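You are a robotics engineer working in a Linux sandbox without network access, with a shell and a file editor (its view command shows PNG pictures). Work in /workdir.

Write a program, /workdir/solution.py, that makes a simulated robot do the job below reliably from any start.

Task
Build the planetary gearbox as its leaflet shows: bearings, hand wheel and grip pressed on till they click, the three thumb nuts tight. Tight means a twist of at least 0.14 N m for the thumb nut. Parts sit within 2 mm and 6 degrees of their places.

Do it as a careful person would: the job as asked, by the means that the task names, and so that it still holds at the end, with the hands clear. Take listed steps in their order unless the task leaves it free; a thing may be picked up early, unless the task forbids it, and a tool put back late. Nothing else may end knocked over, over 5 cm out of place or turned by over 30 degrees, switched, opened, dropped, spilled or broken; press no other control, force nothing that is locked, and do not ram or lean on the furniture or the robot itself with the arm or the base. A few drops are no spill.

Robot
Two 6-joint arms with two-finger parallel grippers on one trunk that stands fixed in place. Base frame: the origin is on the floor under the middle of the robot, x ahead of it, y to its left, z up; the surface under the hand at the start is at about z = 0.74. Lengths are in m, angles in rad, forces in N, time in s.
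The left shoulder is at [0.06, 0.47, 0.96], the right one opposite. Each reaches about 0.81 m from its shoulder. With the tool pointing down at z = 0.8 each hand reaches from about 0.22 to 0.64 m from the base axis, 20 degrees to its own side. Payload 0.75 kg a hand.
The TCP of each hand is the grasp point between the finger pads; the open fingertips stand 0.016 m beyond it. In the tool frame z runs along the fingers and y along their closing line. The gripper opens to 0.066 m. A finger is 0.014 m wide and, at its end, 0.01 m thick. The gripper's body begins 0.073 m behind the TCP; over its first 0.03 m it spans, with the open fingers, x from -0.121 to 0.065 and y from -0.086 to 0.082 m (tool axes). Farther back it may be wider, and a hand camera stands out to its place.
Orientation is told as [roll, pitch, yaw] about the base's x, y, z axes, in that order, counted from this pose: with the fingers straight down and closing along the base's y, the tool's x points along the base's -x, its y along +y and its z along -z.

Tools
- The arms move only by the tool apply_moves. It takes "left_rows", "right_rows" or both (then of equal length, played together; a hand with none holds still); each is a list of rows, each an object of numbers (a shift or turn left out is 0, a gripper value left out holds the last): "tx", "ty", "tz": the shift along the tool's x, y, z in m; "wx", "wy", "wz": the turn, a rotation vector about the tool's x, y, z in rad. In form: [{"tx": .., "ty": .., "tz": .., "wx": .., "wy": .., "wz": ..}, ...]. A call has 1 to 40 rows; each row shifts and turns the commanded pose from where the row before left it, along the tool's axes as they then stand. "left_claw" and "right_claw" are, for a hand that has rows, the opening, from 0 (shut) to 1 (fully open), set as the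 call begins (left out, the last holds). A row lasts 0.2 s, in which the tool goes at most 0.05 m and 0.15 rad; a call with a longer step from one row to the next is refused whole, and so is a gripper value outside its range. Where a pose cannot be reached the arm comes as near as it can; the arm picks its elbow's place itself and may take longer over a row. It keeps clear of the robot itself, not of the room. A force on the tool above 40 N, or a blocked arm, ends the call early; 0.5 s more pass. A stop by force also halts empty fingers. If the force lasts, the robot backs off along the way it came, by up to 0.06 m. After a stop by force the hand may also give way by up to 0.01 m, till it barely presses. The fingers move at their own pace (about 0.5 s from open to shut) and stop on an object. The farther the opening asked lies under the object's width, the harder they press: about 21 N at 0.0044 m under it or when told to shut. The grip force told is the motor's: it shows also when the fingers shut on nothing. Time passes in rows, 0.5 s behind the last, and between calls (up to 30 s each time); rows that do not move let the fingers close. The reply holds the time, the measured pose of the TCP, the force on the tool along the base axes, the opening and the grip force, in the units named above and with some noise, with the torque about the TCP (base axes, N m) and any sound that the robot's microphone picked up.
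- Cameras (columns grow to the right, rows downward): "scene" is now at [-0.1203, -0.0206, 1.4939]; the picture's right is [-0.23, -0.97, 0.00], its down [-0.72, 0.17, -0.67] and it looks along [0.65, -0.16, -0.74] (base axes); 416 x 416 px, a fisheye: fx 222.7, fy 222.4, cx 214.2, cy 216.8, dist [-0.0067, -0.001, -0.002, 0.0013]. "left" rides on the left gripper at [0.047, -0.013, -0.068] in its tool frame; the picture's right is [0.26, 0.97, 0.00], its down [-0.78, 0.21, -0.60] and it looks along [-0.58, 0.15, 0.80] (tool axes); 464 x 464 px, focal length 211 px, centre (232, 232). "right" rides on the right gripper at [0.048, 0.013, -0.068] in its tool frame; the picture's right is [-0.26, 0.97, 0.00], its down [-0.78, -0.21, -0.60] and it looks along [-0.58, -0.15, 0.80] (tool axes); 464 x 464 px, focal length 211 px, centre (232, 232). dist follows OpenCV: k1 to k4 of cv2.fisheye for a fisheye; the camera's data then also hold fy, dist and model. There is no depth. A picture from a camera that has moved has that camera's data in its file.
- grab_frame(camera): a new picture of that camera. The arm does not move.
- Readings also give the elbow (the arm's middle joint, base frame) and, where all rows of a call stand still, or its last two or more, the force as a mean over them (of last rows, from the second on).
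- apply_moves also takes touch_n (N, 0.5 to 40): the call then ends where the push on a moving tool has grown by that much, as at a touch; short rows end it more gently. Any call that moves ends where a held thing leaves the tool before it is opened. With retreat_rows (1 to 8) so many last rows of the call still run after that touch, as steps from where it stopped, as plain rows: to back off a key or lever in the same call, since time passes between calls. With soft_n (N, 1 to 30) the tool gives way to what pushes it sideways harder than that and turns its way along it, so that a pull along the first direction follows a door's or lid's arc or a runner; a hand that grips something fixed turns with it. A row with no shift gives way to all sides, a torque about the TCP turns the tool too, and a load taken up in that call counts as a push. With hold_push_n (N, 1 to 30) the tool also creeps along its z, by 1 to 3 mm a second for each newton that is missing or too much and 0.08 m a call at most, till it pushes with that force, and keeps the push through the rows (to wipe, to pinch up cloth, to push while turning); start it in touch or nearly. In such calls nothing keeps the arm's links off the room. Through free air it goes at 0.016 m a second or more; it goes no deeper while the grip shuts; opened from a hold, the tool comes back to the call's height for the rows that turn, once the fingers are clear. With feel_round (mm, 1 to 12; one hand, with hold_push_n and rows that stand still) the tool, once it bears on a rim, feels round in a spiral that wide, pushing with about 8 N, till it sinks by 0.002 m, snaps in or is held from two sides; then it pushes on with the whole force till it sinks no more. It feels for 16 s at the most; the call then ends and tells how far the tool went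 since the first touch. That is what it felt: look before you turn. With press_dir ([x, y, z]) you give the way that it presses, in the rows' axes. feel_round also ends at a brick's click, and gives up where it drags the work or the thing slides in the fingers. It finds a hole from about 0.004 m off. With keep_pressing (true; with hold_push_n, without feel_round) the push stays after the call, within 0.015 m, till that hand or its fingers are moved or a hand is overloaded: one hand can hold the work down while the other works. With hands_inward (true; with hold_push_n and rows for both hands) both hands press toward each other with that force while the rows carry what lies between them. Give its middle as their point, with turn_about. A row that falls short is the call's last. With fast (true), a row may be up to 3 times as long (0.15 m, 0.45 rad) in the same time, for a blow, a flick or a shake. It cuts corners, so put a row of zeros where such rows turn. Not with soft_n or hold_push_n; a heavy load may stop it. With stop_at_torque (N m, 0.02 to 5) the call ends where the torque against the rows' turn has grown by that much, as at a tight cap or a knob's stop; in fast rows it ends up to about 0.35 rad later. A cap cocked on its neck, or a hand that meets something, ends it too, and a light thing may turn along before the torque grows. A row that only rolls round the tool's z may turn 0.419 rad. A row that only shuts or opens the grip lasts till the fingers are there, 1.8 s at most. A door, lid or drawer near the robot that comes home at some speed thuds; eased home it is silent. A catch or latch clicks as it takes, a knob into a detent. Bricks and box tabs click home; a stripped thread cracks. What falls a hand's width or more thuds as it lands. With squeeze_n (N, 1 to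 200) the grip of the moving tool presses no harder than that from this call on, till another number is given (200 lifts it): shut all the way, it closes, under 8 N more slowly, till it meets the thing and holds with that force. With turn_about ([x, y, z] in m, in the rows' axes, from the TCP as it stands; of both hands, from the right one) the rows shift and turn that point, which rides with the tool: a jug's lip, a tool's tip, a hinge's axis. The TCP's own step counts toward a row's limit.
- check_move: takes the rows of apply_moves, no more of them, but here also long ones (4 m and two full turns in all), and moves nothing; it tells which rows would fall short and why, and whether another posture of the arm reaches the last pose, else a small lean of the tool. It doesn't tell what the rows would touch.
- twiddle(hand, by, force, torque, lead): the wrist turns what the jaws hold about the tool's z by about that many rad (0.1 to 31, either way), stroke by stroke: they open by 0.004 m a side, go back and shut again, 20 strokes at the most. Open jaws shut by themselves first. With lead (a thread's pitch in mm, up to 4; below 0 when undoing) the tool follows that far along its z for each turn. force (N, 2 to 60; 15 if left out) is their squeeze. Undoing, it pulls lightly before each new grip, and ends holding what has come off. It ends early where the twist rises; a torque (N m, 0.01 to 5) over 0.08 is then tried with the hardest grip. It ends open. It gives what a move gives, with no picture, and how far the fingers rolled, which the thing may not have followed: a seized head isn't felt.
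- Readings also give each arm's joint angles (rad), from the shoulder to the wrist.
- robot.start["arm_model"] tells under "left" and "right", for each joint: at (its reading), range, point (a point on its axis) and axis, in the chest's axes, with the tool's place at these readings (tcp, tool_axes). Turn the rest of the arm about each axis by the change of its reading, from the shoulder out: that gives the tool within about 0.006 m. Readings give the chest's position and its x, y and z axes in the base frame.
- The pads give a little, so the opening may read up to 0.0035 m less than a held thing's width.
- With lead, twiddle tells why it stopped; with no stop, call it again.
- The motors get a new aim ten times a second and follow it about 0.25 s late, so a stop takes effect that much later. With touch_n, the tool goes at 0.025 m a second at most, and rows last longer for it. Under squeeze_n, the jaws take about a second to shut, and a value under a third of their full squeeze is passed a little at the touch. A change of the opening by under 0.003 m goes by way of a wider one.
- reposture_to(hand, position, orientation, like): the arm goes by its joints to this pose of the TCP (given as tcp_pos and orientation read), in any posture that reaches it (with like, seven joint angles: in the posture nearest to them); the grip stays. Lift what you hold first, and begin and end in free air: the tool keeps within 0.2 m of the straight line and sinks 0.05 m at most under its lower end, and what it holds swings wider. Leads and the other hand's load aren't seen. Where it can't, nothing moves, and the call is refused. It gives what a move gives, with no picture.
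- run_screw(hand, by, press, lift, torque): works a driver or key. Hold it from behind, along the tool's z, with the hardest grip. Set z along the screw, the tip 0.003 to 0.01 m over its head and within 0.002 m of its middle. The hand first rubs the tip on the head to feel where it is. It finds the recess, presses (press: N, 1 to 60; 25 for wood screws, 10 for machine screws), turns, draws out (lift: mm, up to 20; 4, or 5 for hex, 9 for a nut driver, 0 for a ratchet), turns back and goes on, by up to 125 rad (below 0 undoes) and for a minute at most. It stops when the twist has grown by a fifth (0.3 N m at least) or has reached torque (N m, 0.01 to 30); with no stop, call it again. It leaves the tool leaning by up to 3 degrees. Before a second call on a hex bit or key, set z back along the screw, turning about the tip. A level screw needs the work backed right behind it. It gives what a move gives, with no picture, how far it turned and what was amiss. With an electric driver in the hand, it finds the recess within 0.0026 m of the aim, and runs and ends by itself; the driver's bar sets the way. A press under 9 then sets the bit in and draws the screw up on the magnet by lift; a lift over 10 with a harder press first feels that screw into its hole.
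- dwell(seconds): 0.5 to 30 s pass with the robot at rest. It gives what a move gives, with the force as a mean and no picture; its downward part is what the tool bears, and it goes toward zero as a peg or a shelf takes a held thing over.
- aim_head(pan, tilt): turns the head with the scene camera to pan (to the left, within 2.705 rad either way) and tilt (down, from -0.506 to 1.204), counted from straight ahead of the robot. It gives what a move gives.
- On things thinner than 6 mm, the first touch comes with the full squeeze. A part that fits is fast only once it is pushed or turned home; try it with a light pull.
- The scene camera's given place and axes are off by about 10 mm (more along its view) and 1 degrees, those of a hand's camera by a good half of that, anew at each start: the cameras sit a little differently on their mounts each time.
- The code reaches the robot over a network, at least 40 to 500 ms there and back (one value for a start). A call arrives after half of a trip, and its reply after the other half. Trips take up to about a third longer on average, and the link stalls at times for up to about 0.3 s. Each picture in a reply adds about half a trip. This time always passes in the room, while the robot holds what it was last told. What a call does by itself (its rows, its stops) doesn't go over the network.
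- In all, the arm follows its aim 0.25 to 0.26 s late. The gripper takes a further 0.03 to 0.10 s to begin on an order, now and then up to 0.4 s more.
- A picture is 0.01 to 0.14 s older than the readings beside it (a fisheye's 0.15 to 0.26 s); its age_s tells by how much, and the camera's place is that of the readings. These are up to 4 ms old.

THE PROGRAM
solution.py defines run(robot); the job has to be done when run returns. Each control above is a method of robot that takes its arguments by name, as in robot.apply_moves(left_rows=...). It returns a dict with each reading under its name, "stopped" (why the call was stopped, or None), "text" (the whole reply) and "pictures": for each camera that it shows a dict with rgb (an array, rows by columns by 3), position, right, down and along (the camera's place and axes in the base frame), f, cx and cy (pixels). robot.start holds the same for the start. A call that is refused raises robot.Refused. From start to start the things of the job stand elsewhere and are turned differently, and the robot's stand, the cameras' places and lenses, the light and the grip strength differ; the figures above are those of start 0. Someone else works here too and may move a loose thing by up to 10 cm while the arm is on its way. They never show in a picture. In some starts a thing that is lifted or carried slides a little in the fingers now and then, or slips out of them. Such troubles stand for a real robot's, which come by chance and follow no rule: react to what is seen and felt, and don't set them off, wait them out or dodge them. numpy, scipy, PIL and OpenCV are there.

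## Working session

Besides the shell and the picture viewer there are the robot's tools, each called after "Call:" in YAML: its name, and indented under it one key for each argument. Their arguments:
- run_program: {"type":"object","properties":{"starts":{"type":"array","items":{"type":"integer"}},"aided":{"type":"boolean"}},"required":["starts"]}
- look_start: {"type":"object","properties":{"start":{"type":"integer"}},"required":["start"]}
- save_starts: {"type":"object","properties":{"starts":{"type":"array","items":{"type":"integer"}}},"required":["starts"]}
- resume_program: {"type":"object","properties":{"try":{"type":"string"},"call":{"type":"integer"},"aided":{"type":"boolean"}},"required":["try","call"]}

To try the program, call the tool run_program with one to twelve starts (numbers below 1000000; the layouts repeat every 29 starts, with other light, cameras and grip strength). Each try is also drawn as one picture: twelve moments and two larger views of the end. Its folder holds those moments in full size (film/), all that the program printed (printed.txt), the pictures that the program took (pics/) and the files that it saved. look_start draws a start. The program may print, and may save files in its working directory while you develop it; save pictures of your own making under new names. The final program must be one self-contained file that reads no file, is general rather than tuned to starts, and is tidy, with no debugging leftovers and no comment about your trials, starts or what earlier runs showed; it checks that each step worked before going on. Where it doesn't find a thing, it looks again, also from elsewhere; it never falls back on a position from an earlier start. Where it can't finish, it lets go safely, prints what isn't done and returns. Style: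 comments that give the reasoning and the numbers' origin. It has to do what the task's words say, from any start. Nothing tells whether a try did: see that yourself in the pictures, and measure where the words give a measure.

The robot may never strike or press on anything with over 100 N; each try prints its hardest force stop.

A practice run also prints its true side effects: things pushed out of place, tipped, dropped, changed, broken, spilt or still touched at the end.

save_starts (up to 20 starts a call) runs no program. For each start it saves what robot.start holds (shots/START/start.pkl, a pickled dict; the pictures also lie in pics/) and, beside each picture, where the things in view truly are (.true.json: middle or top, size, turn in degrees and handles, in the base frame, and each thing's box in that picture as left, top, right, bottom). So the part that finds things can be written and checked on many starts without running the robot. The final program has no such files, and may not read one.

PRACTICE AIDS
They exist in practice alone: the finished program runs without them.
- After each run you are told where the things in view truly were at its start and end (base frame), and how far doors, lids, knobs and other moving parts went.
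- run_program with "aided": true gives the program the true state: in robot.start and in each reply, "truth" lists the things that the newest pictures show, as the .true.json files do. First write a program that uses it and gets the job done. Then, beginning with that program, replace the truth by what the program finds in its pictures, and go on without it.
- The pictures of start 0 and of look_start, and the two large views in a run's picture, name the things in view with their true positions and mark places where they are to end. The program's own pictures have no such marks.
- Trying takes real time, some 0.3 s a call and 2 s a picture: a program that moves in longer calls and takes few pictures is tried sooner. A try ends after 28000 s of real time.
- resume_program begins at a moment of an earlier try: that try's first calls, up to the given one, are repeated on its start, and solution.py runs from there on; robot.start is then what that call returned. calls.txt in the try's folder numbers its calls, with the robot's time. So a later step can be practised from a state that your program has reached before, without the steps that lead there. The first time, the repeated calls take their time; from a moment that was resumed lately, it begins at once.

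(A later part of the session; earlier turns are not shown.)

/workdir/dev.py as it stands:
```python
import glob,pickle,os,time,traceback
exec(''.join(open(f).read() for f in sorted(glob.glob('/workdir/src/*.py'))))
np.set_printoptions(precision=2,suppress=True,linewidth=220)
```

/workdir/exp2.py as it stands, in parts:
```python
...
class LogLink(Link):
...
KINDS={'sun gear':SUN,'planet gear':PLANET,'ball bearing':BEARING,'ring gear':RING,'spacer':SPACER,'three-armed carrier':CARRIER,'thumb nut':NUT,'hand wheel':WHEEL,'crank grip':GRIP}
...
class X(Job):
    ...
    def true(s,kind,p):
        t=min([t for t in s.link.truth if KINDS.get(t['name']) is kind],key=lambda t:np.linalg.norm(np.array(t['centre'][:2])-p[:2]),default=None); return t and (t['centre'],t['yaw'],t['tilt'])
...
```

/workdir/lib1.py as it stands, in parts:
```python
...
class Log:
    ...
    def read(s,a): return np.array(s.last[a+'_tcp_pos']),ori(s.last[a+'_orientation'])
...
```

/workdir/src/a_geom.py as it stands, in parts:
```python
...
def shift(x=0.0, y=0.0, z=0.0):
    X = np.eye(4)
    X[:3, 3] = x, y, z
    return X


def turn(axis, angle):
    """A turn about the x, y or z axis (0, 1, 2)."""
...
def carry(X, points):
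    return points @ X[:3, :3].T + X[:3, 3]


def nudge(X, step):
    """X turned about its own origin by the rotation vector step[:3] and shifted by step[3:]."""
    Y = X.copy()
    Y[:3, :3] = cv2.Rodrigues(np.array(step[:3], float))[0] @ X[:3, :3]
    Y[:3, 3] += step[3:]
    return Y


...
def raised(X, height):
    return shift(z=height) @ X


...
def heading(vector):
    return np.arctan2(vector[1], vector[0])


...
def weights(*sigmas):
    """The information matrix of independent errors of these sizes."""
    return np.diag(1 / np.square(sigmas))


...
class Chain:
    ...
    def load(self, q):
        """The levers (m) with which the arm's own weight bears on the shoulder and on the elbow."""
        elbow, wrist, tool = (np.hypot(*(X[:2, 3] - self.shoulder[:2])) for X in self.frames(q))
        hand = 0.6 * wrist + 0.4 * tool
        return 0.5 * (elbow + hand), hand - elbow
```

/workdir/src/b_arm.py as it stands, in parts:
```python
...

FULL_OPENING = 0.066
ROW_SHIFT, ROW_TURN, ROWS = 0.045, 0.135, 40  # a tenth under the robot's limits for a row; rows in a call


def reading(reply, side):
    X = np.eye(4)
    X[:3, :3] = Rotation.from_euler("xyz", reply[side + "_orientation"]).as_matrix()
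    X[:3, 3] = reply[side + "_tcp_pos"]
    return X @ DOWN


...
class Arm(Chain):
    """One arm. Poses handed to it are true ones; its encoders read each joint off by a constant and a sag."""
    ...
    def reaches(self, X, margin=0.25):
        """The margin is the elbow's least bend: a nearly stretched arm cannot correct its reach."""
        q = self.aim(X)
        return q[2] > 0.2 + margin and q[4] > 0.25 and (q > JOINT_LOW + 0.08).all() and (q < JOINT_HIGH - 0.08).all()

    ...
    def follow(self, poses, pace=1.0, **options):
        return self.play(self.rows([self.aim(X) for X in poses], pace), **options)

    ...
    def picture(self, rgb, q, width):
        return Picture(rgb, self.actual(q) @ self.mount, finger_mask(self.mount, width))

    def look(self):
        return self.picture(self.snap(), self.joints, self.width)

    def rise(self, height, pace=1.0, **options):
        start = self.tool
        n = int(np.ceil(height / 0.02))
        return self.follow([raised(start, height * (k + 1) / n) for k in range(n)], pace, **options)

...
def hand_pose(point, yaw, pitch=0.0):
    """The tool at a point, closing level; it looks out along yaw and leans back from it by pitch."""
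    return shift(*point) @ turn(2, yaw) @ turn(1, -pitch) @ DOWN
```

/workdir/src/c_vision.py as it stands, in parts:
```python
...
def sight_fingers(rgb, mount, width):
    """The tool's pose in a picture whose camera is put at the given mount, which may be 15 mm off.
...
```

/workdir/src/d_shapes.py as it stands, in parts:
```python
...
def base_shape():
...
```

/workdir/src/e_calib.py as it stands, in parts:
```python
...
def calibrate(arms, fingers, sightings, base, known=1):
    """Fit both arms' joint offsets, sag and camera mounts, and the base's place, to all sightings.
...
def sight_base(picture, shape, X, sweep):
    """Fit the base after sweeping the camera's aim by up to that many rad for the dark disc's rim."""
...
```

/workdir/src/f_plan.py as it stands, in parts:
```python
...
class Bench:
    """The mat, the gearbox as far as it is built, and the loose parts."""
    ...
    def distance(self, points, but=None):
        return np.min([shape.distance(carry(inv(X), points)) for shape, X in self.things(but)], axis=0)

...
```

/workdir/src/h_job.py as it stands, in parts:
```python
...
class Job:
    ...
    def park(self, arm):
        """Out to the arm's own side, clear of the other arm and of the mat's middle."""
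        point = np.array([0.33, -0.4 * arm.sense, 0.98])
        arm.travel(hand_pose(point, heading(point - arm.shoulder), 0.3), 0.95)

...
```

View /workdir/v/a.png

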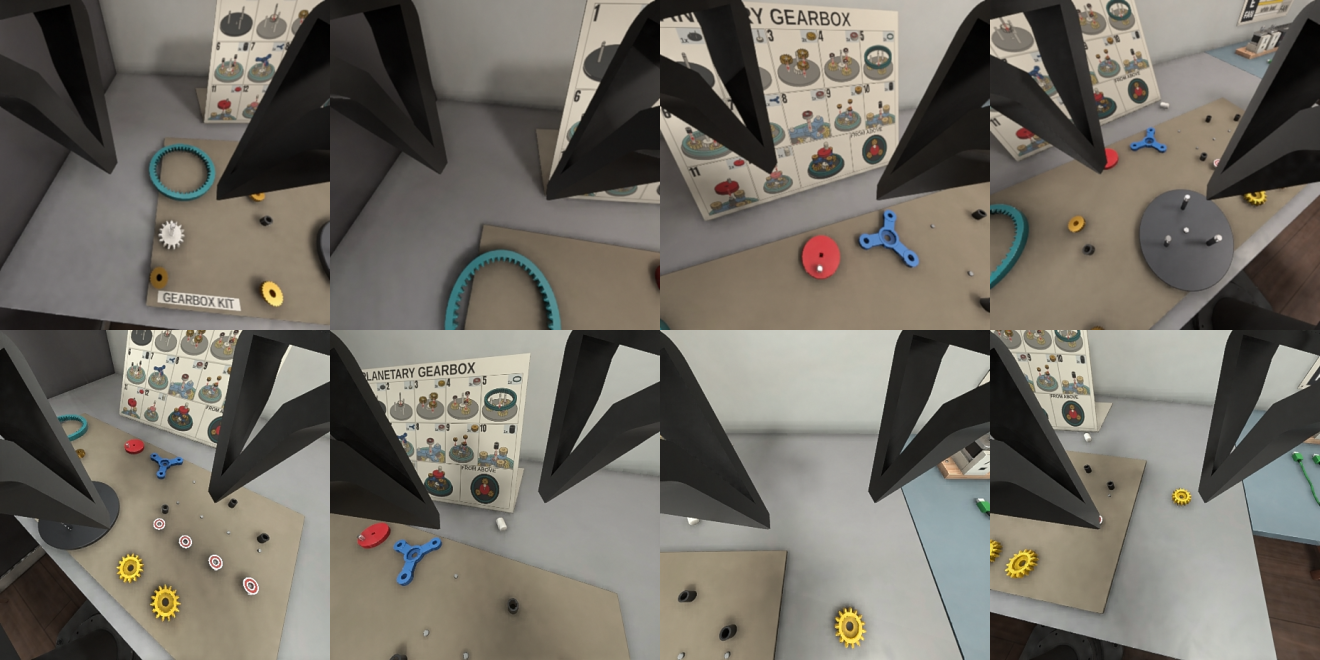

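```bash
cd /workdir && cp solution.py sol018.py && cat mock1.py mock0.py | head -70; python3 - <<'E'
import pickle
s=pickle.load(open('runs/017_start58/log.pkl','rb'))[0]
seen=set()
for x in s[:30]:
    for t in x['truth']:
        if t['name'] not in seen: seen.add(t['name']); print(t)
E
```

```text
import sys,pickle,os,runpy
from dev import *
class Mock:
    class Refused(Exception): pass
    def __init__(s,run,n):
        shots,T=pickle.load(open(f'/workdir/runs/{run}/log.pkl','rb')); s.start=dict(pickle.load(open('/workdir/shots/0/start.pkl','rb'))); s.t=0
        s.start.update([r for _,_,r in T[:n] if 'left_tcp_pos' in r][-1]); s.start['truth']=[t for q in shots[::-1] if q['n']<=n for t in q['truth']][:200]; s.start['stopped']=None; s.start['text']=''
        s.X={a:reading(s.start,a) for a in('left','right')}
        for p in s.start['pictures'].values(): p['rgb']=p['rgb']*0
    def rep(s):
        r=dict(s.start); r['time']=s.t
        for a,X in s.X.items(): r[a+'_tcp_pos']=list(X[:3,3]); r[a+'_orientation']=list(Rotation.from_matrix((X@DOWN)[:3,:3]).as_euler('xyz')); r[a+'_grip_width']=.03
        return r
    def apply_moves(s,**k):
        for a in s.X:
            rows=k.get(a+'_rows',[]); assert len(rows)<=40 and (len(rows) or a+'_rows' not in k)
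            for r in rows:
                t=np.array([r.get(x,0) for x in('tx','ty','tz')]); w=np.array([r.get(x,0) for x in('wx','wy','wz')]); assert np.linalg.norm(t)<=.05 and np.linalg.norm(w)<=.15
                s.X[a]=s.X[a]@nudge(np.eye(4),np.r_[w,t]); s.t+=.2
        s.t+=.7; return s.rep()
    def __getattr__(s,n):
        def f(**k): s.t+=k.get('seconds',.5); return s.rep()
        return f
os.makedirs('/tmp/m_start0',exist_ok=True); os.chdir('/tmp/m_start0'); m=Mock(sys.argv[1],int(sys.argv[2])); runpy.run_path('/workdir/solution.py')['run'](m); print('mock ok',m.t)
import pickle,sys,runpy,os,numpy as np
from kin import *
class Refused(Exception): pass
class Mock:
    Refused=Refused
    def __init__(s,k):
        s.start=pickle.load(open(f'/workdir/shots/{k}/start.pkl','rb')); s.t=0
        import json; s.start['truth']=json.load(open(f'/workdir/shots/{k}/pics/000_scene.true.json'))['things']
        s.X={a:[np.array(s.start[a+'_tcp_pos']),R0] for a in SG}; s.n=0
    def rep(s):
        r=dict(s.start); r['time']=s.t; s.n+=1
        for a in SG:
            r[a+'_tcp_pos']=list(s.X[a][0]); r[a+'_orientation']=list(Rot.from_matrix(s.X[a][1]@R0).as_euler('xyz'))
        return r
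    def apply_moves(s,**k):
        for a in SG:
            rows=k.get(a+'_rows',[]); assert len(rows)<=40
            for r in rows:
                t=np.array([r.get(x,0) for x in('tx','ty','tz')]); w=np.array([r.get(x,0) for x in('wx','wy','wz')]); m=3 if k.get('fast') else 1
                assert np.linalg.norm(t)<=.05*m and (np.linalg.norm(w)<=.15*m or (not t.any() and not w[:2].any() and abs(w[2])<.419)),(t,w)
                p,R=s.X[a]; s.X[a]=[p+R@t,R@Rot.from_rotvec(w).as_matrix()]; s.t+=.2
                assert ik(a,*s.X[a]) is not None,s.X[a]
        s.t+=.7; return s.rep()
    def __getattr__(s,n):
        def f(**k): s.t+=k.get('seconds',.5); return s.rep()
        return f
if __name__=='__main__':
    k=sys.argv[1]; os.makedirs(f'/tmp/m_start{k}',exist_ok=True); os.chdir(f'/tmp/m_start{k}'); m=Mock(int(k))
    runpy.run_path('/workdir/solution.py')['run'](m); print('mock ok',m.t,m.n)
{'name': 'gearbox base', 'centre': [0.337, 0.11, 0.778], 'size': [0.15, 0.15, 0.061], 'yaw': -1.0, 'tilt': 0, 'foot_top_z': [0.748, 0.809]}
{'name': 'sun gear', 'centre': [0.359, 0.411, 0.782], 'size': [0.042, 0.042, 0.068], 'yaw': -165.0, 'tilt': 0, 'foot_top_z': [0.748, 0.816]}
{'name': 'planet gear', 'centre': [0.498, -0.356, 0.747], 'size': [0.042, 0.042, 0.014], 'yaw': -103.0, 'tilt': 0, 'foot_top_z': [0.74, 0.754]}
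{'name': 'ring gear', 'centre': [0.488, 0.398, 0.755], 'size': [0.136, 0.135, 0.014], 'yaw': 21.0, 'tilt': 0, 'foot_top_z': [0.748, 0.762]}
{'name': 'three-armed carrier', 'centre': [0.536, 0.052, 0.753], 'size': [0.086, 0.077, 0.01], 'yaw': 113.0, 'tilt': 0, 'foot_top_z': [0.748, 0.758]}
{'name': 'spacer', 'centre': [0.494, -0.198, 0.756], 'size': [0.014, 0.014, 0.016], 'yaw': 85.0, 'tilt': 0, 'foot_top_z': [0.748, 0.764]}
{'name': 'ball bearing', 'centre': [0.405, -0.034, 0.758], 'size': [0.022, 0.022, 0.007], 'yaw': -89.0, 'tilt': 0, 'foot_top_z': [0.755, 0.762]}
{'name': 'thumb nut', 'centre': [0.442, 0.256, 0.755], 'size': [0.025, 0.025, 0.014], 'yaw': 124.0, 'tilt': 0, 'foot_top_z': [0.748, 0.762]}
{'name': 'hand wheel', 'centre': [0.551, 0.164, 0.759], 'size': [0.054, 0.054, 0.022], 'yaw': 157.0, 'tilt': 0, 'foot_top_z': [0.748, 0.77]}
{'name': 'gearbox kit board', 'centre': [0.433, 0.091, 0.749], 'size': [0.7, 0.32, 0.019], 'yaw': -89.0, 'tilt': 0, 'foot_top_z': [0.74, 0.759]}
{'name': 'gearbox leaflet', 'centre': [0.773, 0.138, 0.873], 'size': [0.42, 0.193, 0.265], 'yaw': -85.0, 'tilt': 0, 'foot_top_z': [0.74, 1.005]}
{'name': 'crank grip', 'centre': [0.657, -0.067, 0.748], 'size': [0.016, 0.016, 0.025], 'yaw': -52.0, 'tilt': 90, 'foot_top_z': [0.738, 0.758]}
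```

```bash
cd /workdir && python3 - <<'E'
s=open('src/b_arm.py').read()
s=s.replace('''    def rise(self, height''','''    def view(self, point, distance, swing=0.0, pitch=0.0, roll=0.0):
        """The steepest tool pose, from that pitch on, whose camera has the point at that distance."""
        for pitch in np.arange(pitch, 1.1, 0.05):
            X = hand_pose(point, heading(point - self.shoulder) + swing, pitch) @ turn(2, roll)
            X = shift(*(point - carry(X @ self.mount, SIGHT * distance))) @ X
            if self.reaches(X, 0.35):
                break
        return X

    def rise(self, height''')
s=s.replace('''FULL_OPENING = 0.066
''','''FULL_OPENING = 0.066
SIGHT = np.array([0.0, -0.41, 0.912])  # a camera's ray to the middle of what its fingers leave free
''')
open('src/b_arm.py','w').write(s)
E
cat > solution.py <<'E'
import sys; sys.path.insert(0,'/workdir')
from exp2 import *
N=int(os.getcwd().split('start')[-1])
class C(X):
    def __init__(s,robot):
        s.link=LogLink(robot); s.link.job=s; s.bench=Bench(); s.arms=[Arm(s.link,k) for k in('left','right')]; s.arm=s.held=None; s.T=[]; s.merge()
    def merge(s):
        for t in s.link.truth:
            if not any(u['name']==t['name'] and np.linalg.norm(np.subtract(u['centre'],t['centre']))<.005 for u in s.T): s.T.append(t)
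    def pic(s,a,tag): s.link.tag=tag; p=a.look(); s.merge(); return p
    def end(s): pickle.dump((s.link.shots,s.link.trace,s.T,[(a.offsets,a.sag,a.mount) for a in s.arms]),open('log.pkl','wb'))
@guard
def run(robot,box):
    j=C(robot); box.append(j); rng=np.random.default_rng(N); L,R=j.arms
    b=[t for t in j.T if t['name']=='gearbox base'][0]; B=shift(*b['centre'][:2],MAT)@turn(2,np.radians(b['yaw']+90)); F=[];V=[]; sh=base_shape()
    aim=B[:3,3]+np.r_[rng.normal(size=2)*.01,.02]
    j.park(R)
    for a,ys in((L,(.46,.2)),(R,(-.34,-.08))):
        for x,y in((.35,ys[0]),(.54,ys[0]),(.54,ys[1]),(.35,ys[1])):
            a.follow([a.view(np.array([x,y,MAT]),.28)]); j.pic(a,'survey')
        Q=[]
        for dy,dp,roll,d in[(0,0,-1.1,.2),(-.5,.3,-.5,.17),(0,.5,0,.24),(0,0,0,.17),(.5,.3,.5,.22),(0,0,1.1,.18),(.3,.15,-.3,.26),(-.3,.1,.6,.2)]:
            Y=a.view(aim,d,dy,dp,roll); Y[2,3]=max(Y[2,3],.85); a.follow([Y]+[Y]); Q.append((j.pic(a,'cal').rgb,a.joints))
        f=sight_fingers(np.mean([r for r,q in Q],0),a.mount,a.width); F.append((a.mount,f)); a.mount=inv(f.pose)@a.mount; V+=[(a,r,q) for r,q in Q]; j.park(a)
    for sweep in(.14,0):
        S=[]
        for a,r,q in V:
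            pic=a.picture(r,q,.066); f=sight_base(pic,sh,B,sweep) if sweep else pic.fit(sh,B2,weights(.015,.015,.015,.005,.005,.005),(5,4,3,2,2))
            if f.share>.6:S.append((a,q,pic.camera,f))
        B2,r=calibrate(j.arms,F,S,B,.0002); print('cal',len(S),gap(B2,B)*1e3,r,j.link.reply['time'])
    for a,sel in((L,lambda y:y>.03),(R,lambda y:y<=.03)):
        for t in sorted([t for t in j.T if t['name'] in KINDS and sel(t['centre'][1])],key=lambda t:t['centre'][1]):
            k=KINDS[t['name']]; p=np.array(t['centre']); Y=a.view(p,.19 if k in(SUN,RING) else .15); Y[2,3]=max(Y[2,3],.84 if np.linalg.norm(p[:2]-B[:2,3])<.13 else .81)
            if t['name']=='ball bearing' and rng.random()<.5: continue
            a.follow([raised(a.tool,.03),raised(Y,.03),Y],opening=min(.066,k.width+.012)); j.pic(a,'close '+t['name'])
        j.park(a)
    if N==4:
        P=np.array([.42,.03,.9])
        for yaw in(-2.2,-1.4,-.63,.15,.94):
            L.follow([hand_pose(P,yaw)],opening=.03); j.link.tag='fL'; L.look()
            R.follow([R.view(P+[0,0,.02],.29,0,.95)],opening=.066); j.pic(R,'finger')
        j.park(R)
    print('done',j.link.reply['time'])
E
cat > mock2.py <<'E'
import sys,pickle,os,runpy,json
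from dev import *
class Mock:
    class Refused(Exception): pass
    def __init__(s,k):
        s.start=dict(pickle.load(open(f'/workdir/shots/{k}/start.pkl','rb'))); s.t=0
        s.start['truth']=[t for f in glob.glob(f'/workdir/shots/{k}/pics/*.true.json') for t in json.load(open(f))['things']]; s.start['stopped']=None; s.start['text']=''
        s.X={a:reading(s.start,a) for a in('left','right')}
    def rep(s):
        r=dict(s.start); r['time']=s.t
        for a,X in s.X.items(): r[a+'_tcp_pos']=list(X[:3,3]); r[a+'_orientation']=list(Rotation.from_matrix((X@DOWN)[:3,:3]).as_euler('xyz'))
        return r
    def apply_moves(s,**k):
        for a in s.X:
            rows=k.get(a+'_rows',[]); assert len(rows)<=40 and (len(rows) or a+'_rows' not in k)
            for r in rows:
                t=np.array([r.get(x,0) for x in('tx','ty','tz')]); w=np.array([r.get(x,0) for x in('wx','wy','wz')]); assert np.linalg.norm(t)<=.05 and np.linalg.norm(w)<=.15
                s.X[a]=s.X[a]@nudge(np.eye(4),np.r_[w,t]); s.t+=.2; assert s.X[a][2,3]>.75
        s.t+=.7; return s.rep()
    def __getattr__(s,n):
        def f(**k): s.t+=k.get('seconds',.5); return s.rep()
        return f
k=sys.argv[1]; os.makedirs('/tmp/m_start'+k,exist_ok=True); os.chdir('/tmp/m_start'+k); m=Mock(k); runpy.run_path('/workdir/solution.py')['run'](m); print('mock ok',m.t)
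E
python3 mock2.py 4; cut -c1-250 /tmp/m_start4/out.txt | tail
```

```text
mock ok 163.79999999999956
  [91] apply_moves None ['']
  [93] apply_moves None ['']
  [95] apply_moves None ['']
  [97] apply_moves None ['']
  [99] apply_moves None ['']
  [101] apply_moves None ['']
  [103] apply_moves None ['']
  [105] apply_moves None ['']
  [106] reposture_to None ['']
done 163.79999999999956
```

Call:
run_program:
  starts: [1,3,4,5,6,9,10,12,14,15,17,19]
  aided: true

```text
start 1: the program ran to its end; ended at 133 s after 90 calls; force stops 0; side effects: none; picture: runs/019_start1/film.png
truly, at the start (base frame, m): gearbox base middle [0.348, 0.022, 0.778], turned 83.0 degrees; sun gear middle [0.312, 0.276, 0.782], turned -4.0 degrees; planet gear middle [0.284, -0.167, 0.755], turned -148.0 degrees; planet gear middle [0.448, -0.361, 0.751], turned -63.0 degrees; planet gear middle [0.373, -0.351, 0.753], turned 96.0 degrees; ring gear middle [0.532, 0.245, 0.755], turned -157.0 degrees; three-armed carrier middle [0.514, -0.093, 0.753], turned 78.0 degrees; spacer middle [0.349, -0.252, 0.756], turned 152.0 degrees; spacer middle [0.555, 0.068, 0.756], turned -107.0 degrees; spacer middle [0.339, -0.188, 0.756], turned -73.0 degrees; ball bearing middle [0.41, -0.12, 0.758], turned -90.0 degrees; ball bearing middle [0.41, -0.176, 0.758], turned -90.0 degrees; ball bearing middle [0.41, -0.232, 0.758], turned -90.0 degrees; ball bearing middle [0.41, -0.288, 0.758], turned -90.0 degrees; thumb nut middle [0.548, 0.008, 0.755], turned 84.0 degrees; thumb nut middle [0.283, 0.35, 0.755], turned -92.0 degrees
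truly, at the end (base frame, m): gearbox base middle [0.348, 0.022, 0.778], turned 83.0 degrees; sun gear middle [0.312, 0.276, 0.782], turned -4.0 degrees; planet gear middle [0.284, -0.167, 0.755], turned -148.0 degrees; planet gear middle [0.448, -0.361, 0.751], turned -63.0 degrees; planet gear middle [0.373, -0.351, 0.753], turned 96.0 degrees; ring gear middle [0.532, 0.245, 0.755], turned -157.0 degrees; three-armed carrier middle [0.514, -0.093, 0.753], turned 78.0 degrees; spacer middle [0.349, -0.252, 0.756], turned 152.0 degrees; spacer middle [0.555, 0.068, 0.756], turned -107.0 degrees; spacer middle [0.339, -0.188, 0.756], turned -73.0 degrees; spacer middle [0.514, -0.361, 0.748], turned 99.0 degrees; ball bearing middle [0.41, -0.12, 0.758], turned -90.0 degrees; ball bearing middle [0.41, -0.176, 0.758], turned -90.0 degrees; ball bearing middle [0.41, -0.232, 0.758], turned -90.0 degrees; ball bearing middle [0.41, -0.288, 0.758], turned -90.0 degrees; thumb nut middle [0.548, 0.008, 0.755], turned 84.0 degrees

start 3: the program ran to its end; ended at 138 s after 92 calls; force stops 0; side effects: none; picture: runs/019_start3/film.png
truly, at the start (base frame, m): gearbox base middle [0.385, 0.005, 0.778], turned -90.0 degrees; sun gear middle [0.264, 0.121, 0.778], turned 146.0 degrees; planet gear middle [0.555, -0.35, 0.754], turned -109.0 degrees; planet gear middle [0.279, -0.357, 0.752], turned -171.0 degrees; planet gear middle [0.498, -0.221, 0.755], turned 77.0 degrees; ring gear middle [0.552, 0.245, 0.755], turned -101.0 degrees; three-armed carrier middle [0.553, 0.049, 0.753], turned -103.0 degrees; spacer middle [0.556, -0.221, 0.756], turned -93.0 degrees; spacer middle [0.553, -0.29, 0.756], turned -75.0 degrees; spacer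 middle [0.478, -0.156, 0.756], turned -96.0 degrees; ball bearing middle [0.41, -0.12, 0.758], turned -90.0 degrees; ball bearing middle [0.41, -0.176, 0.758], turned -90.0 degrees; ball bearing middle [0.41, -0.232, 0.758], turned -90.0 degrees; ball bearing middle [0.41, -0.288, 0.758], turned -90.0 degrees; thumb nut middle [0.373, 0.333, 0.755], turned -158.0 degrees; thumb nut middle [0.431, 0.335, 0.755], turned 106.0 degrees
truly, at the end (base frame, m): gearbox base middle [0.385, 0.005, 0.778], turned -90.0 degrees; sun gear middle [0.264, 0.121, 0.778], turned 146.0 degrees; planet gear middle [0.555, -0.35, 0.754], turned -109.0 degrees; planet gear middle [0.279, -0.357, 0.752], turned -171.0 degrees; planet gear middle [0.498, -0.221, 0.755], turned 77.0 degrees; ring gear middle [0.552, 0.245, 0.755], turned -101.0 degrees; three-armed carrier middle [0.553, 0.049, 0.753], turned -103.0 degrees; spacer middle [0.478, -0.156, 0.756], turned -96.0 degrees; ball bearing middle [0.41, -0.12, 0.758], turned -90.0 degrees; ball bearing middle [0.41, -0.176, 0.758], turned -90.0 degrees; ball bearing middle [0.41, -0.232, 0.758], turned -90.0 degrees; ball bearing middle [0.41, -0.288, 0.758], turned -90.0 degrees; thumb nut middle [0.373, 0.333, 0.755], turned -158.0 degrees; thumb nut middle [0.431, 0.335, 0.755], turned 106.0 degrees; hand wheel middle [0.421, 0.196, 0.759], turned 115.0 degrees

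start 4: the program ran to its end; ended at 168 s after 112 calls; force stops 0; side effects: none; picture: runs/019_start4/film.png
truly, at the start (base frame, m): gearbox base middle [0.435, 0.055, 0.778], turned -90.0 degrees; sun gear middle [0.44, 0.205, 0.782], turned -70.0 degrees; planet gear middle [0.638, -0.227, 0.755], turned 124.0 degrees; planet gear middle [0.408, -0.306, 0.752], turned 167.0 degrees; planet gear middle [0.326, -0.252, 0.754], turned 161.0 degrees; ring gear middle [0.57, 0.306, 0.755], turned 10.0 degrees; three-armed carrier middle [0.632, 0.074, 0.753], turned 94.0 degrees; spacer middle [0.314, 0.038, 0.747], turned 86.0 degrees; spacer middle [0.526, -0.087, 0.756], turned 40.0 degrees; spacer middle [0.42, -0.391, 0.748], turned 1.0 degrees; spacer middle [0.497, -0.281, 0.756], turned -32.0 degrees; ball bearing middle [0.46, -0.07, 0.758], turned -90.0 degrees; ball bearing middle [0.46, -0.126, 0.758], turned -90.0 degrees; ball bearing middle [0.46, -0.182, 0.758], turned -90.0 degrees; ball bearing middle [0.46, -0.238, 0.758], turned -90.0 degrees; thumb nut middle [0.346, 0.273, 0.755], turned -13.0 degrees
truly, at the end (base frame, m): gearbox base middle [0.435, 0.055, 0.778], turned -90.0 degrees; sun gear middle [0.44, 0.205, 0.782], turned -70.0 degrees; planet gear middle [0.638, -0.227, 0.755], turned 124.0 degrees; planet gear middle [0.408, -0.306, 0.752], turned 167.0 degrees; planet gear middle [0.326, -0.252, 0.754], turned 161.0 degrees; ring gear middle [0.57, 0.306, 0.755], turned 10.0 degrees; spacer middle [0.314, 0.038, 0.747], turned 86.0 degrees; spacer middle [0.526, -0.087, 0.756], turned 40.0 degrees; spacer middle [0.42, -0.391, 0.748], turned 1.0 degrees; spacer middle [0.497, -0.281, 0.756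], turned -32.0 degrees; ball bearing middle [0.46, -0.07, 0.758], turned -90.0 degrees; ball bearing middle [0.46, -0.126, 0.758], turned -90.0 degrees; ball bearing middle [0.46, -0.182, 0.758], turned -90.0 degrees; ball bearing middle [0.46, -0.238, 0.758], turned -90.0 degrees; thumb nut middle [0.345, 0.404, 0.755], turned -1.0 degrees; hand wheel middle [0.45, 0.305, 0.759], turned -90.0 degrees

start 5: the program ran to its end; ended at 163 s after 88 calls; force stops 0; side effects: none; picture: runs/019_start5/film.png
truly, at the start (base frame, m): gearbox base middle [0.338, 0.007, 0.778], turned 86.0 degrees; sun gear middle [0.299, 0.331, 0.782], turned -160.0 degrees; planet gear middle [0.495, 0.067, 0.755], turned 84.0 degrees; planet gear middle [0.341, -0.351, 0.753], turned 12.0 degrees; planet gear middle [0.566, -0.188, 0.755], turned 68.0 degrees; ring gear middle [0.52, 0.269, 0.755], turned -173.0 degrees; three-armed carrier middle [0.312, 0.178, 0.753], turned 179.0 degrees; spacer middle [0.537, -0.357, 0.747], turned 177.0 degrees; spacer middle [0.262, -0.241, 0.748], turned -57.0 degrees; spacer middle [0.3, -0.23, 0.756], turned -12.0 degrees; ball bearing middle [0.41, -0.12, 0.758], turned -90.0 degrees; ball bearing middle [0.41, -0.176, 0.758], turned -90.0 degrees; ball bearing middle [0.41, -0.232, 0.758], turned -90.0 degrees; ball bearing middle [0.41, -0.288, 0.758], turned -90.0 degrees; thumb nut middle [0.395, 0.137, 0.755], turned -14.0 degrees; thumb nut middle [0.389, 0.346, 0.755], turned 80.0 degrees
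truly, at the end (base frame, m): gearbox base middle [0.338, 0.007, 0.778], turned 86.0 degrees; sun gear middle [0.299, 0.331, 0.782], turned -160.0 degrees; planet gear middle [0.495, 0.067, 0.755], turned 84.0 degrees; planet gear middle [0.341, -0.351, 0.753], turned 12.0 degrees; planet gear middle [0.566, -0.188, 0.755], turned 68.0 degrees; ring gear middle [0.52, 0.269, 0.755], turned -173.0 degrees; three-armed carrier middle [0.312, 0.178, 0.753], turned 179.0 degrees; spacer middle [0.537, -0.357, 0.747], turned 177.0 degrees; spacer middle [0.515, -0.044, 0.756], turned 52.0 degrees; spacer middle [0.3, -0.23, 0.756], turned -12.0 degrees; ball bearing middle [0.41, -0.12, 0.758], turned -90.0 degrees; ball bearing middle [0.41, -0.176, 0.758], turned -90.0 degrees; ball bearing middle [0.41, -0.232, 0.758], turned -90.0 degrees; ball bearing middle [0.41, -0.288, 0.758], turned -90.0 degrees; thumb nut middle [0.389, 0.346, 0.755], turned 80.0 degrees; thumb nut middle [0.397, 0.249, 0.755], turned -46.0 degrees

start 6: the program ran to its end; ended at 177 s after 92 calls; force stops 0; side effects: none; picture: runs/019_start6/film.png
truly, at the start (base frame, m): gearbox base middle [0.34, 0.083, 0.778], turned -74.0 degrees; sun gear middle [0.555, -0.145, 0.782], turned -48.0 degrees; planet gear middle [0.27, -0.195, 0.752], turned -37.0 degrees; planet gear middle [0.27, -0.054, 0.752], turned 89.0 degrees; planet gear middle [0.346, -0.352, 0.753], turned 165.0 degrees; ring gear middle [0.537, 0.221, 0.755], turned -99.0 degrees; three-armed carrier middle [0.539, 0.005, 0.753], turned -90.0 degrees; spacer middle [0.57, 0.086, 0.756], turned 97.0 degrees; spacer middle [0.617, -0.168, 0.748], turned -6.0 degrees; spacer middle [0.62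, -0.05, 0.748], turned -165.0 degrees; ball bearing middle [0.41, -0.12, 0.758], turned -90.0 degrees; ball bearing middle [0.41, -0.176, 0.758], turned -90.0 degrees; ball bearing middle [0.41, -0.232, 0.758], turned -90.0 degrees; ball bearing middle [0.41, -0.288, 0.758], turned -90.0 degrees; thumb nut middle [0.519, 0.095, 0.755], turned -108.0 degrees; thumb nut middle [0.319, 0.352, 0.755], turned -28.0 degrees
truly, at the end (base frame, m): gearbox base middle [0.34, 0.083, 0.778], turned -74.0 degrees; sun gear middle [0.555, -0.196, 0.782], turned -46.0 degrees; planet gear middle [0.27, -0.195, 0.752], turned -37.0 degrees; planet gear middle [0.27, -0.054, 0.752], turned 89.0 degrees; planet gear middle [0.346, -0.352, 0.753], turned 165.0 degrees; ring gear middle [0.537, 0.221, 0.755], turned -99.0 degrees; three-armed carrier middle [0.539, 0.005, 0.753], turned -90.0 degrees; spacer middle [0.444, -0.363, 0.748], turned 19.0 degrees; ball bearing middle [0.41, -0.12, 0.758], turned -90.0 degrees; ball bearing middle [0.41, -0.176, 0.758], turned -90.0 degrees; ball bearing middle [0.41, -0.232, 0.758], turned -90.0 degrees; ball bearing middle [0.41, -0.288, 0.758], turned -90.0 degrees; thumb nut middle [0.319, 0.352, 0.755], turned -29.0 degrees; hand wheel middle [0.379, 0.351, 0.759], turned 178.0 degrees; crank grip middle [0.531, -0.334, 0.76], turned -31.0 degrees

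start 9: the program ran to its end; ended at 156 s after 96 calls; force stops 0; side effects: none; picture: runs/019_start9/film.png
truly, at the start (base frame, m): gearbox base middle [0.391, 0.019, 0.778], turned -89.0 degrees; sun gear middle [0.306, 0.206, 0.782], turned -39.0 degrees; planet gear middle [0.498, -0.247, 0.755], turned 59.0 degrees; planet gear middle [0.279, -0.036, 0.752], turned 174.0 degrees; planet gear middle [0.577, -0.191, 0.755], turned 110.0 degrees; ring gear middle [0.524, 0.222, 0.755], turned -89.0 degrees; three-armed carrier middle [0.546, 0.023, 0.753], turned -89.0 degrees; spacer middle [0.304, -0.176, 0.756], turned 140.0 degrees; spacer middle [0.451, -0.407, 0.748], turned -140.0 degrees; spacer middle [0.624, -0.045, 0.747], turned 87.0 degrees; spacer middle [0.569, -0.248, 0.756], turned 126.0 degrees; ball bearing middle [0.419, -0.105, 0.758], turned -89.0 degrees; ball bearing middle [0.42, -0.161, 0.758], turned -89.0 degrees; ball bearing middle [0.421, -0.217, 0.758], turned -89.0 degrees; ball bearing middle [0.423, -0.273, 0.758], turned -89.0 degrees; thumb nut middle [0.561, 0.097, 0.755], turned -52.0 degrees
truly, at the end (base frame, m): gearbox base middle [0.391, 0.019, 0.778], turned -89.0 degrees; sun gear middle [0.306, 0.206, 0.782], turned -39.0 degrees; planet gear middle [0.498, -0.247, 0.755], turned 59.0 degrees; planet gear middle [0.279, -0.036, 0.752], turned 174.0 degrees; planet gear middle [0.577, -0.191, 0.755], turned 110.0 degrees; ring gear middle [0.524, 0.222, 0.755], turned -89.0 degrees; three-armed carrier middle [0.546, 0.023, 0.753], turned -89.0 degrees; spacer middle [0.304, -0.176, 0.756], turned 140.0 degrees; spacer middle [0.451, -0.407, 0.748], turned -140.0 degrees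; ball bearing middle [0.419, -0.105, 0.758], turned -89.0 degrees; ball bearing middle [0.42, -0.161, 0.758], turned -89.0 degrees; ball bearing middle [0.421, -0.217, 0.758], turned -89.0 degrees; ball bearing middle [0.423, -0.273, 0.758], turned -89.0 degrees; thumb nut middle [0.561, 0.097, 0.755], turned -52.0 degrees; thumb nut middle [0.375, 0.333, 0.755], turned 160.0 degrees; thumb nut middle [0.271, 0.344, 0.75], turned 81.0 degrees

start 10: the program ran to its end; ended at 163 s after 92 calls; force stops 0; side effects: none; picture: runs/019_start10/film.png
truly, at the start (base frame, m): gearbox base middle [0.392, -0.004, 0.778], turned -91.0 degrees; sun gear middle [0.327, 0.361, 0.779], turned -8.0 degrees; planet gear middle [0.598, -0.13, 0.755], turned -19.0 degrees; planet gear middle [0.274, -0.225, 0.752], turned -81.0 degrees; planet gear middle [0.53, -0.258, 0.755], turned -64.0 degrees; ring gear middle [0.513, 0.196, 0.755], turned -171.0 degrees; three-armed carrier middle [0.548, -0.027, 0.753], turned -91.0 degrees; spacer middle [0.26, -0.106, 0.748], turned 21.0 degrees; spacer middle [0.303, 0.106, 0.756], turned 177.0 degrees; spacer middle [0.584, -0.303, 0.756], turned 103.0 degrees; spacer middle [0.53, -0.189, 0.756], turned 7.0 degrees; ball bearing middle [0.415, -0.129, 0.758], turned -91.0 degrees; ball bearing middle [0.415, -0.185, 0.758], turned -91.0 degrees; ball bearing middle [0.414, -0.241, 0.758], turned -91.0 degrees; ball bearing middle [0.413, -0.297, 0.758], turned -91.0 degrees; thumb nut middle [0.356, -0.107, 0.755], turned -173.0 degrees
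truly, at the end (base frame, m): gearbox base middle [0.392, -0.004, 0.778], turned -91.0 degrees; sun gear middle [0.327, 0.361, 0.779], turned -8.0 degrees; planet gear middle [0.598, -0.13, 0.755], turned -19.0 degrees; planet gear middle [0.274, -0.225, 0.752], turned -81.0 degrees; planet gear middle [0.53, -0.258, 0.755], turned -64.0 degrees; ring gear middle [0.513, 0.196, 0.755], turned -171.0 degrees; three-armed carrier middle [0.548, -0.027, 0.753], turned -91.0 degrees; spacer middle [0.584, -0.303, 0.756], turned 103.0 degrees; spacer middle [0.53, -0.189, 0.756], turned 7.0 degrees; ball bearing middle [0.415, -0.129, 0.758], turned -91.0 degrees; ball bearing middle [0.415, -0.185, 0.758], turned -91.0 degrees; ball bearing middle [0.414, -0.241, 0.758], turned -91.0 degrees; ball bearing middle [0.413, -0.297, 0.758], turned -91.0 degrees; thumb nut middle [0.388, 0.332, 0.755], turned 61.0 degrees; thumb nut middle [0.284, 0.293, 0.751], turned 118.0 degrees; hand wheel middle [0.521, 0.068, 0.759], turned -140.0 degrees

start 12: the program ran to its end; ended at 138 s after 88 calls; force stops 0; side effects: none; picture: runs/019_start12/film.png
truly, at the start (base frame, m): gearbox base middle [0.358, 0.05, 0.778], turned -15.0 degrees; sun gear middle [0.263, 0.189, 0.778], turned -161.0 degrees; planet gear middle [0.27, -0.141, 0.752], turned -82.0 degrees; planet gear middle [0.593, -0.034, 0.755], turned -22.0 degrees; planet gear middle [0.564, -0.114, 0.755], turned -175.0 degrees; ring gear middle [0.543, 0.315, 0.755], turned -107.0 degrees; three-armed carrier middle [0.506, 0.085, 0.753], turned -95.0 degrees; spacer middle [0.361, -0.246, 0.756], turned 101.0 degrees; spacer middle [0.33, -0.219, 0.756], turned 69.0 degrees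; spacer middle [0.616, 0.11, 0.748], turned 140.0 degrees; spacer middle [0.615, 0.033, 0.748], turned -104.0 degrees; ball bearing middle [0.41, -0.07, 0.758], turned -90.0 degrees; ball bearing middle [0.41, -0.126, 0.758], turned -90.0 degrees; ball bearing middle [0.41, -0.182, 0.758], turned -90.0 degrees; ball bearing middle [0.41, -0.238, 0.758], turned -90.0 degrees; thumb nut middle [0.351, 0.214, 0.755], turned -40.0 degrees
truly, at the end (base frame, m): gearbox base middle [0.358, 0.05, 0.778], turned -15.0 degrees; sun gear middle [0.263, 0.189, 0.778], turned -161.0 degrees; planet gear middle [0.27, -0.141, 0.752], turned -82.0 degrees; planet gear middle [0.593, -0.034, 0.755], turned -22.0 degrees; planet gear middle [0.564, -0.114, 0.755], turned -175.0 degrees; ring gear middle [0.543, 0.315, 0.755], turned -107.0 degrees; three-armed carrier middle [0.506, 0.085, 0.753], turned -95.0 degrees; spacer middle [0.361, -0.246, 0.756], turned 101.0 degrees; spacer middle [0.33, -0.219, 0.756], turned 69.0 degrees; ball bearing middle [0.41, -0.07, 0.758], turned -90.0 degrees; ball bearing middle [0.41, -0.126, 0.758], turned -90.0 degrees; ball bearing middle [0.41, -0.182, 0.758], turned -90.0 degrees; ball bearing middle [0.41, -0.238, 0.758], turned -90.0 degrees; thumb nut middle [0.351, 0.214, 0.755], turned -40.0 degrees; thumb nut middle [0.507, 0.194, 0.755], turned -157.0 degrees; hand wheel middle [0.328, 0.361, 0.759], turned 104.0 degrees

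start 14: the program ran to its end; ended at 157 s after 94 calls; force stops 0; side effects: none; picture: runs/019_start14/film.png
truly, at the start (base frame, m): gearbox base middle [0.435, 0.155, 0.778], turned -90.0 degrees; sun gear middle [0.56, 0.247, 0.782], turned -153.0 degrees; planet gear middle [0.599, 0.068, 0.755], turned -132.0 degrees; planet gear middle [0.459, -0.266, 0.747], turned -27.0 degrees; planet gear middle [0.628, -0.126, 0.755], turned 128.0 degrees; ring gear middle [0.573, 0.453, 0.755], turned 104.0 degrees; three-armed carrier middle [0.589, 0.155, 0.753], turned -90.0 degrees; spacer middle [0.517, -0.183, 0.756], turned 20.0 degrees; spacer middle [0.331, 0.195, 0.756], turned -16.0 degrees; spacer middle [0.319, -0.112, 0.748], turned 140.0 degrees; spacer middle [0.567, -0.041, 0.756], turned -112.0 degrees; ball bearing middle [0.46, 0.03, 0.758], turned -90.0 degrees; ball bearing middle [0.46, -0.026, 0.758], turned -90.0 degrees; ball bearing middle [0.46, -0.082, 0.758], turned -90.0 degrees; ball bearing middle [0.46, -0.138, 0.758], turned -90.0 degrees; thumb nut middle [0.362, 0.522, 0.752], turned 5.0 degrees
truly, at the end (base frame, m): gearbox base middle [0.435, 0.155, 0.778], turned -90.0 degrees; sun gear middle [0.56, 0.247, 0.782], turned -153.0 degrees; planet gear middle [0.599, 0.068, 0.755], turned -132.0 degrees; planet gear middle [0.459, -0.266, 0.747], turned -27.0 degrees; planet gear middle [0.628, -0.126, 0.755], turned 128.0 degrees; ring gear middle [0.573, 0.453, 0.755], turned 104.0 degrees; three-armed carrier middle [0.589, 0.155, 0.753], turned -90.0 degrees; spacer middle [0.517, -0.183, 0.756], turned 20.0 degrees; spacer middle [0.567, -0.041, 0.756], turned -112.0 degrees; ball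 bearing middle [0.46, -0.026, 0.758], turned -90.0 degrees; ball bearing middle [0.46, -0.082, 0.758], turned -90.0 degrees; ball bearing middle [0.46, -0.138, 0.758], turned -90.0 degrees; thumb nut middle [0.362, 0.522, 0.752], turned 5.0 degrees; hand wheel middle [0.48, 0.31, 0.759], turned 157.0 degrees; gearbox kit board middle [0.49, 0.155, 0.749], turned -90.0 degrees

start 15: the program ran to its end; ended at 152 s after 90 calls; force stops 0; side effects: none; picture: runs/019_start15/film.png
truly, at the start (base frame, m): gearbox base middle [0.385, 0.205, 0.778], turned -90.0 degrees; sun gear middle [0.287, 0.538, 0.782], turned -102.0 degrees; planet gear middle [0.511, -0.006, 0.755], turned -146.0 degrees; planet gear middle [0.604, 0.007, 0.754], turned 4.0 degrees; planet gear middle [0.297, -0.015, 0.755], turned 8.0 degrees; ring gear middle [0.529, 0.462, 0.755], turned 117.0 degrees; three-armed carrier middle [0.539, 0.205, 0.753], turned -90.0 degrees; spacer middle [0.624, 0.091, 0.748], turned -110.0 degrees; spacer middle [0.286, -0.164, 0.748], turned -139.0 degrees; spacer middle [0.382, -0.137, 0.756], turned 111.0 degrees; ball bearing middle [0.41, 0.08, 0.758], turned -90.0 degrees; ball bearing middle [0.41, 0.024, 0.758], turned -90.0 degrees; ball bearing middle [0.41, -0.032, 0.758], turned -90.0 degrees; ball bearing middle [0.41, -0.088, 0.758], turned -90.0 degrees; thumb nut middle [0.505, 0.287, 0.755], turned -77.0 degrees; thumb nut middle [0.27, 0.37, 0.748], turned 28.0 degrees
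truly, at the end (base frame, m): gearbox base middle [0.385, 0.205, 0.778], turned -90.0 degrees; sun gear middle [0.287, 0.538, 0.782], turned -102.0 degrees; planet gear middle [0.511, -0.006, 0.755], turned -146.0 degrees; planet gear middle [0.604, 0.007, 0.754], turned 4.0 degrees; planet gear middle [0.297, -0.015, 0.755], turned 8.0 degrees; ring gear middle [0.529, 0.462, 0.755], turned 117.0 degrees; three-armed carrier middle [0.539, 0.205, 0.753], turned -90.0 degrees; spacer middle [0.286, -0.164, 0.748], turned -139.0 degrees; spacer middle [0.382, -0.137, 0.756], turned 111.0 degrees; ball bearing middle [0.41, -0.088, 0.758], turned -90.0 degrees; hand wheel middle [0.364, 0.533, 0.759], turned -101.0 degrees; gearbox kit board middle [0.44, 0.205, 0.749], turned -90.0 degrees; green plug middle [0.684, -0.504, 0.746], turned -90.0 degrees

start 17: the program ran to its end; ended at 158 s after 88 calls; force stops 0; side effects: none; picture: runs/019_start17/film.png
truly, at the start (base frame, m): gearbox base middle [0.447, 0.038, 0.778], turned 85.0 degrees; sun gear middle [0.508, 0.379, 0.782], turned 33.0 degrees; planet gear middle [0.599, -0.277, 0.755], turned -9.0 degrees; planet gear middle [0.336, -0.2, 0.755], turned -123.0 degrees; planet gear middle [0.568, -0.137, 0.755], turned -3.0 degrees; ring gear middle [0.572, 0.255, 0.755], turned -90.0 degrees; three-armed carrier middle [0.611, -0.029, 0.753], turned 75.0 degrees; spacer middle [0.668, 0.206, 0.748], turned -121.0 degrees; spacer middle [0.312, 0.082, 0.747], turned -84.0 degrees; spacer middle [0.636, -0.166, 0.756], turned 50.0 degrees; spacer middle [0.369, -0.282, 0.756], turned -129.0 degrees; ball bearing middle [0.46, -0.07, 0.758], turned -90.0 degrees; ball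 bearing middle [0.46, -0.126, 0.758], turned -90.0 degrees; ball bearing middle [0.46, -0.182, 0.758], turned -90.0 degrees; ball bearing middle [0.46, -0.238, 0.758], turned -90.0 degrees; thumb nut middle [0.333, 0.267, 0.755], turned 91.0 degrees
truly, at the end (base frame, m): gearbox base middle [0.447, 0.038, 0.778], turned 85.0 degrees; sun gear middle [0.508, 0.379, 0.782], turned 33.0 degrees; planet gear middle [0.599, -0.277, 0.755], turned -9.0 degrees; planet gear middle [0.336, -0.2, 0.755], turned -123.0 degrees; planet gear middle [0.568, -0.137, 0.755], turned -3.0 degrees; ring gear middle [0.572, 0.255, 0.755], turned -90.0 degrees; three-armed carrier middle [0.611, -0.029, 0.753], turned 75.0 degrees; spacer middle [0.369, -0.282, 0.756], turned -129.0 degrees; ball bearing middle [0.46, -0.07, 0.758], turned -90.0 degrees; ball bearing middle [0.46, -0.126, 0.758], turned -90.0 degrees; ball bearing middle [0.46, -0.182, 0.758], turned -90.0 degrees; ball bearing middle [0.46, -0.238, 0.758], turned -90.0 degrees; thumb nut middle [0.465, 0.206, 0.755], turned -19.0 degrees; hand wheel middle [0.346, 0.325, 0.759], turned 1.0 degrees; crank grip middle [0.612, 0.124, 0.76], turned 129.0 degrees; gearbox kit board middle [0.49, 0.055, 0.749], turned -90.0 degrees

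start 19: the program ran to its end; ended at 171 s after 88 calls; force stops 0; side effects: none; picture: runs/019_start19/film.png
truly, at the start (base frame, m): gearbox base middle [0.435, 0.055, 0.778], turned -90.0 degrees; sun gear middle [0.331, 0.274, 0.782], turned 99.0 degrees; planet gear middle [0.595, -0.218, 0.755], turned -177.0 degrees; planet gear middle [0.406, -0.332, 0.747], turned 21.0 degrees; planet gear middle [0.593, -0.3, 0.754], turned -40.0 degrees; ring gear middle [0.599, 0.227, 0.755], turned 101.0 degrees; three-armed carrier middle [0.579, 0.049, 0.753], turned 29.0 degrees; spacer middle [0.313, -0.034, 0.748], turned 47.0 degrees; spacer middle [0.331, -0.193, 0.756], turned 25.0 degrees; spacer middle [0.566, -0.168, 0.756], turned -161.0 degrees; spacer middle [0.578, -0.036, 0.756], turned 10.0 degrees; ball bearing middle [0.46, -0.07, 0.758], turned -90.0 degrees; ball bearing middle [0.46, -0.126, 0.758], turned -90.0 degrees; ball bearing middle [0.46, -0.182, 0.758], turned -90.0 degrees; ball bearing middle [0.46, -0.238, 0.758], turned -90.0 degrees; thumb nut middle [0.403, 0.217, 0.755], turned -52.0 degrees
truly, at the end (base frame, m): gearbox base middle [0.435, 0.055, 0.778], turned -90.0 degrees; sun gear middle [0.331, 0.274, 0.782], turned 99.0 degrees; planet gear middle [0.595, -0.218, 0.755], turned -177.0 degrees; planet gear middle [0.406, -0.332, 0.747], turned 21.0 degrees; planet gear middle [0.593, -0.3, 0.754], turned -40.0 degrees; ring gear middle [0.599, 0.227, 0.755], turned 101.0 degrees; three-armed carrier middle [0.579, 0.049, 0.753], turned 29.0 degrees; spacer middle [0.331, -0.193, 0.756], turned 25.0 degrees; spacer middle [0.566, -0.168, 0.756], turned -161.0 degrees; spacer middle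 [0.578, -0.036, 0.756], turned 10.0 degrees; ball bearing middle [0.46, -0.07, 0.758], turned -90.0 degrees; ball bearing middle [0.46, -0.126, 0.758], turned -90.0 degrees; ball bearing middle [0.46, -0.182, 0.758], turned -90.0 degrees; ball bearing middle [0.46, -0.238, 0.758], turned -90.0 degrees; thumb nut middle [0.502, 0.389, 0.755], turned 135.0 degrees; hand wheel middle [0.348, 0.345, 0.759], turned 1.0 degrees
```

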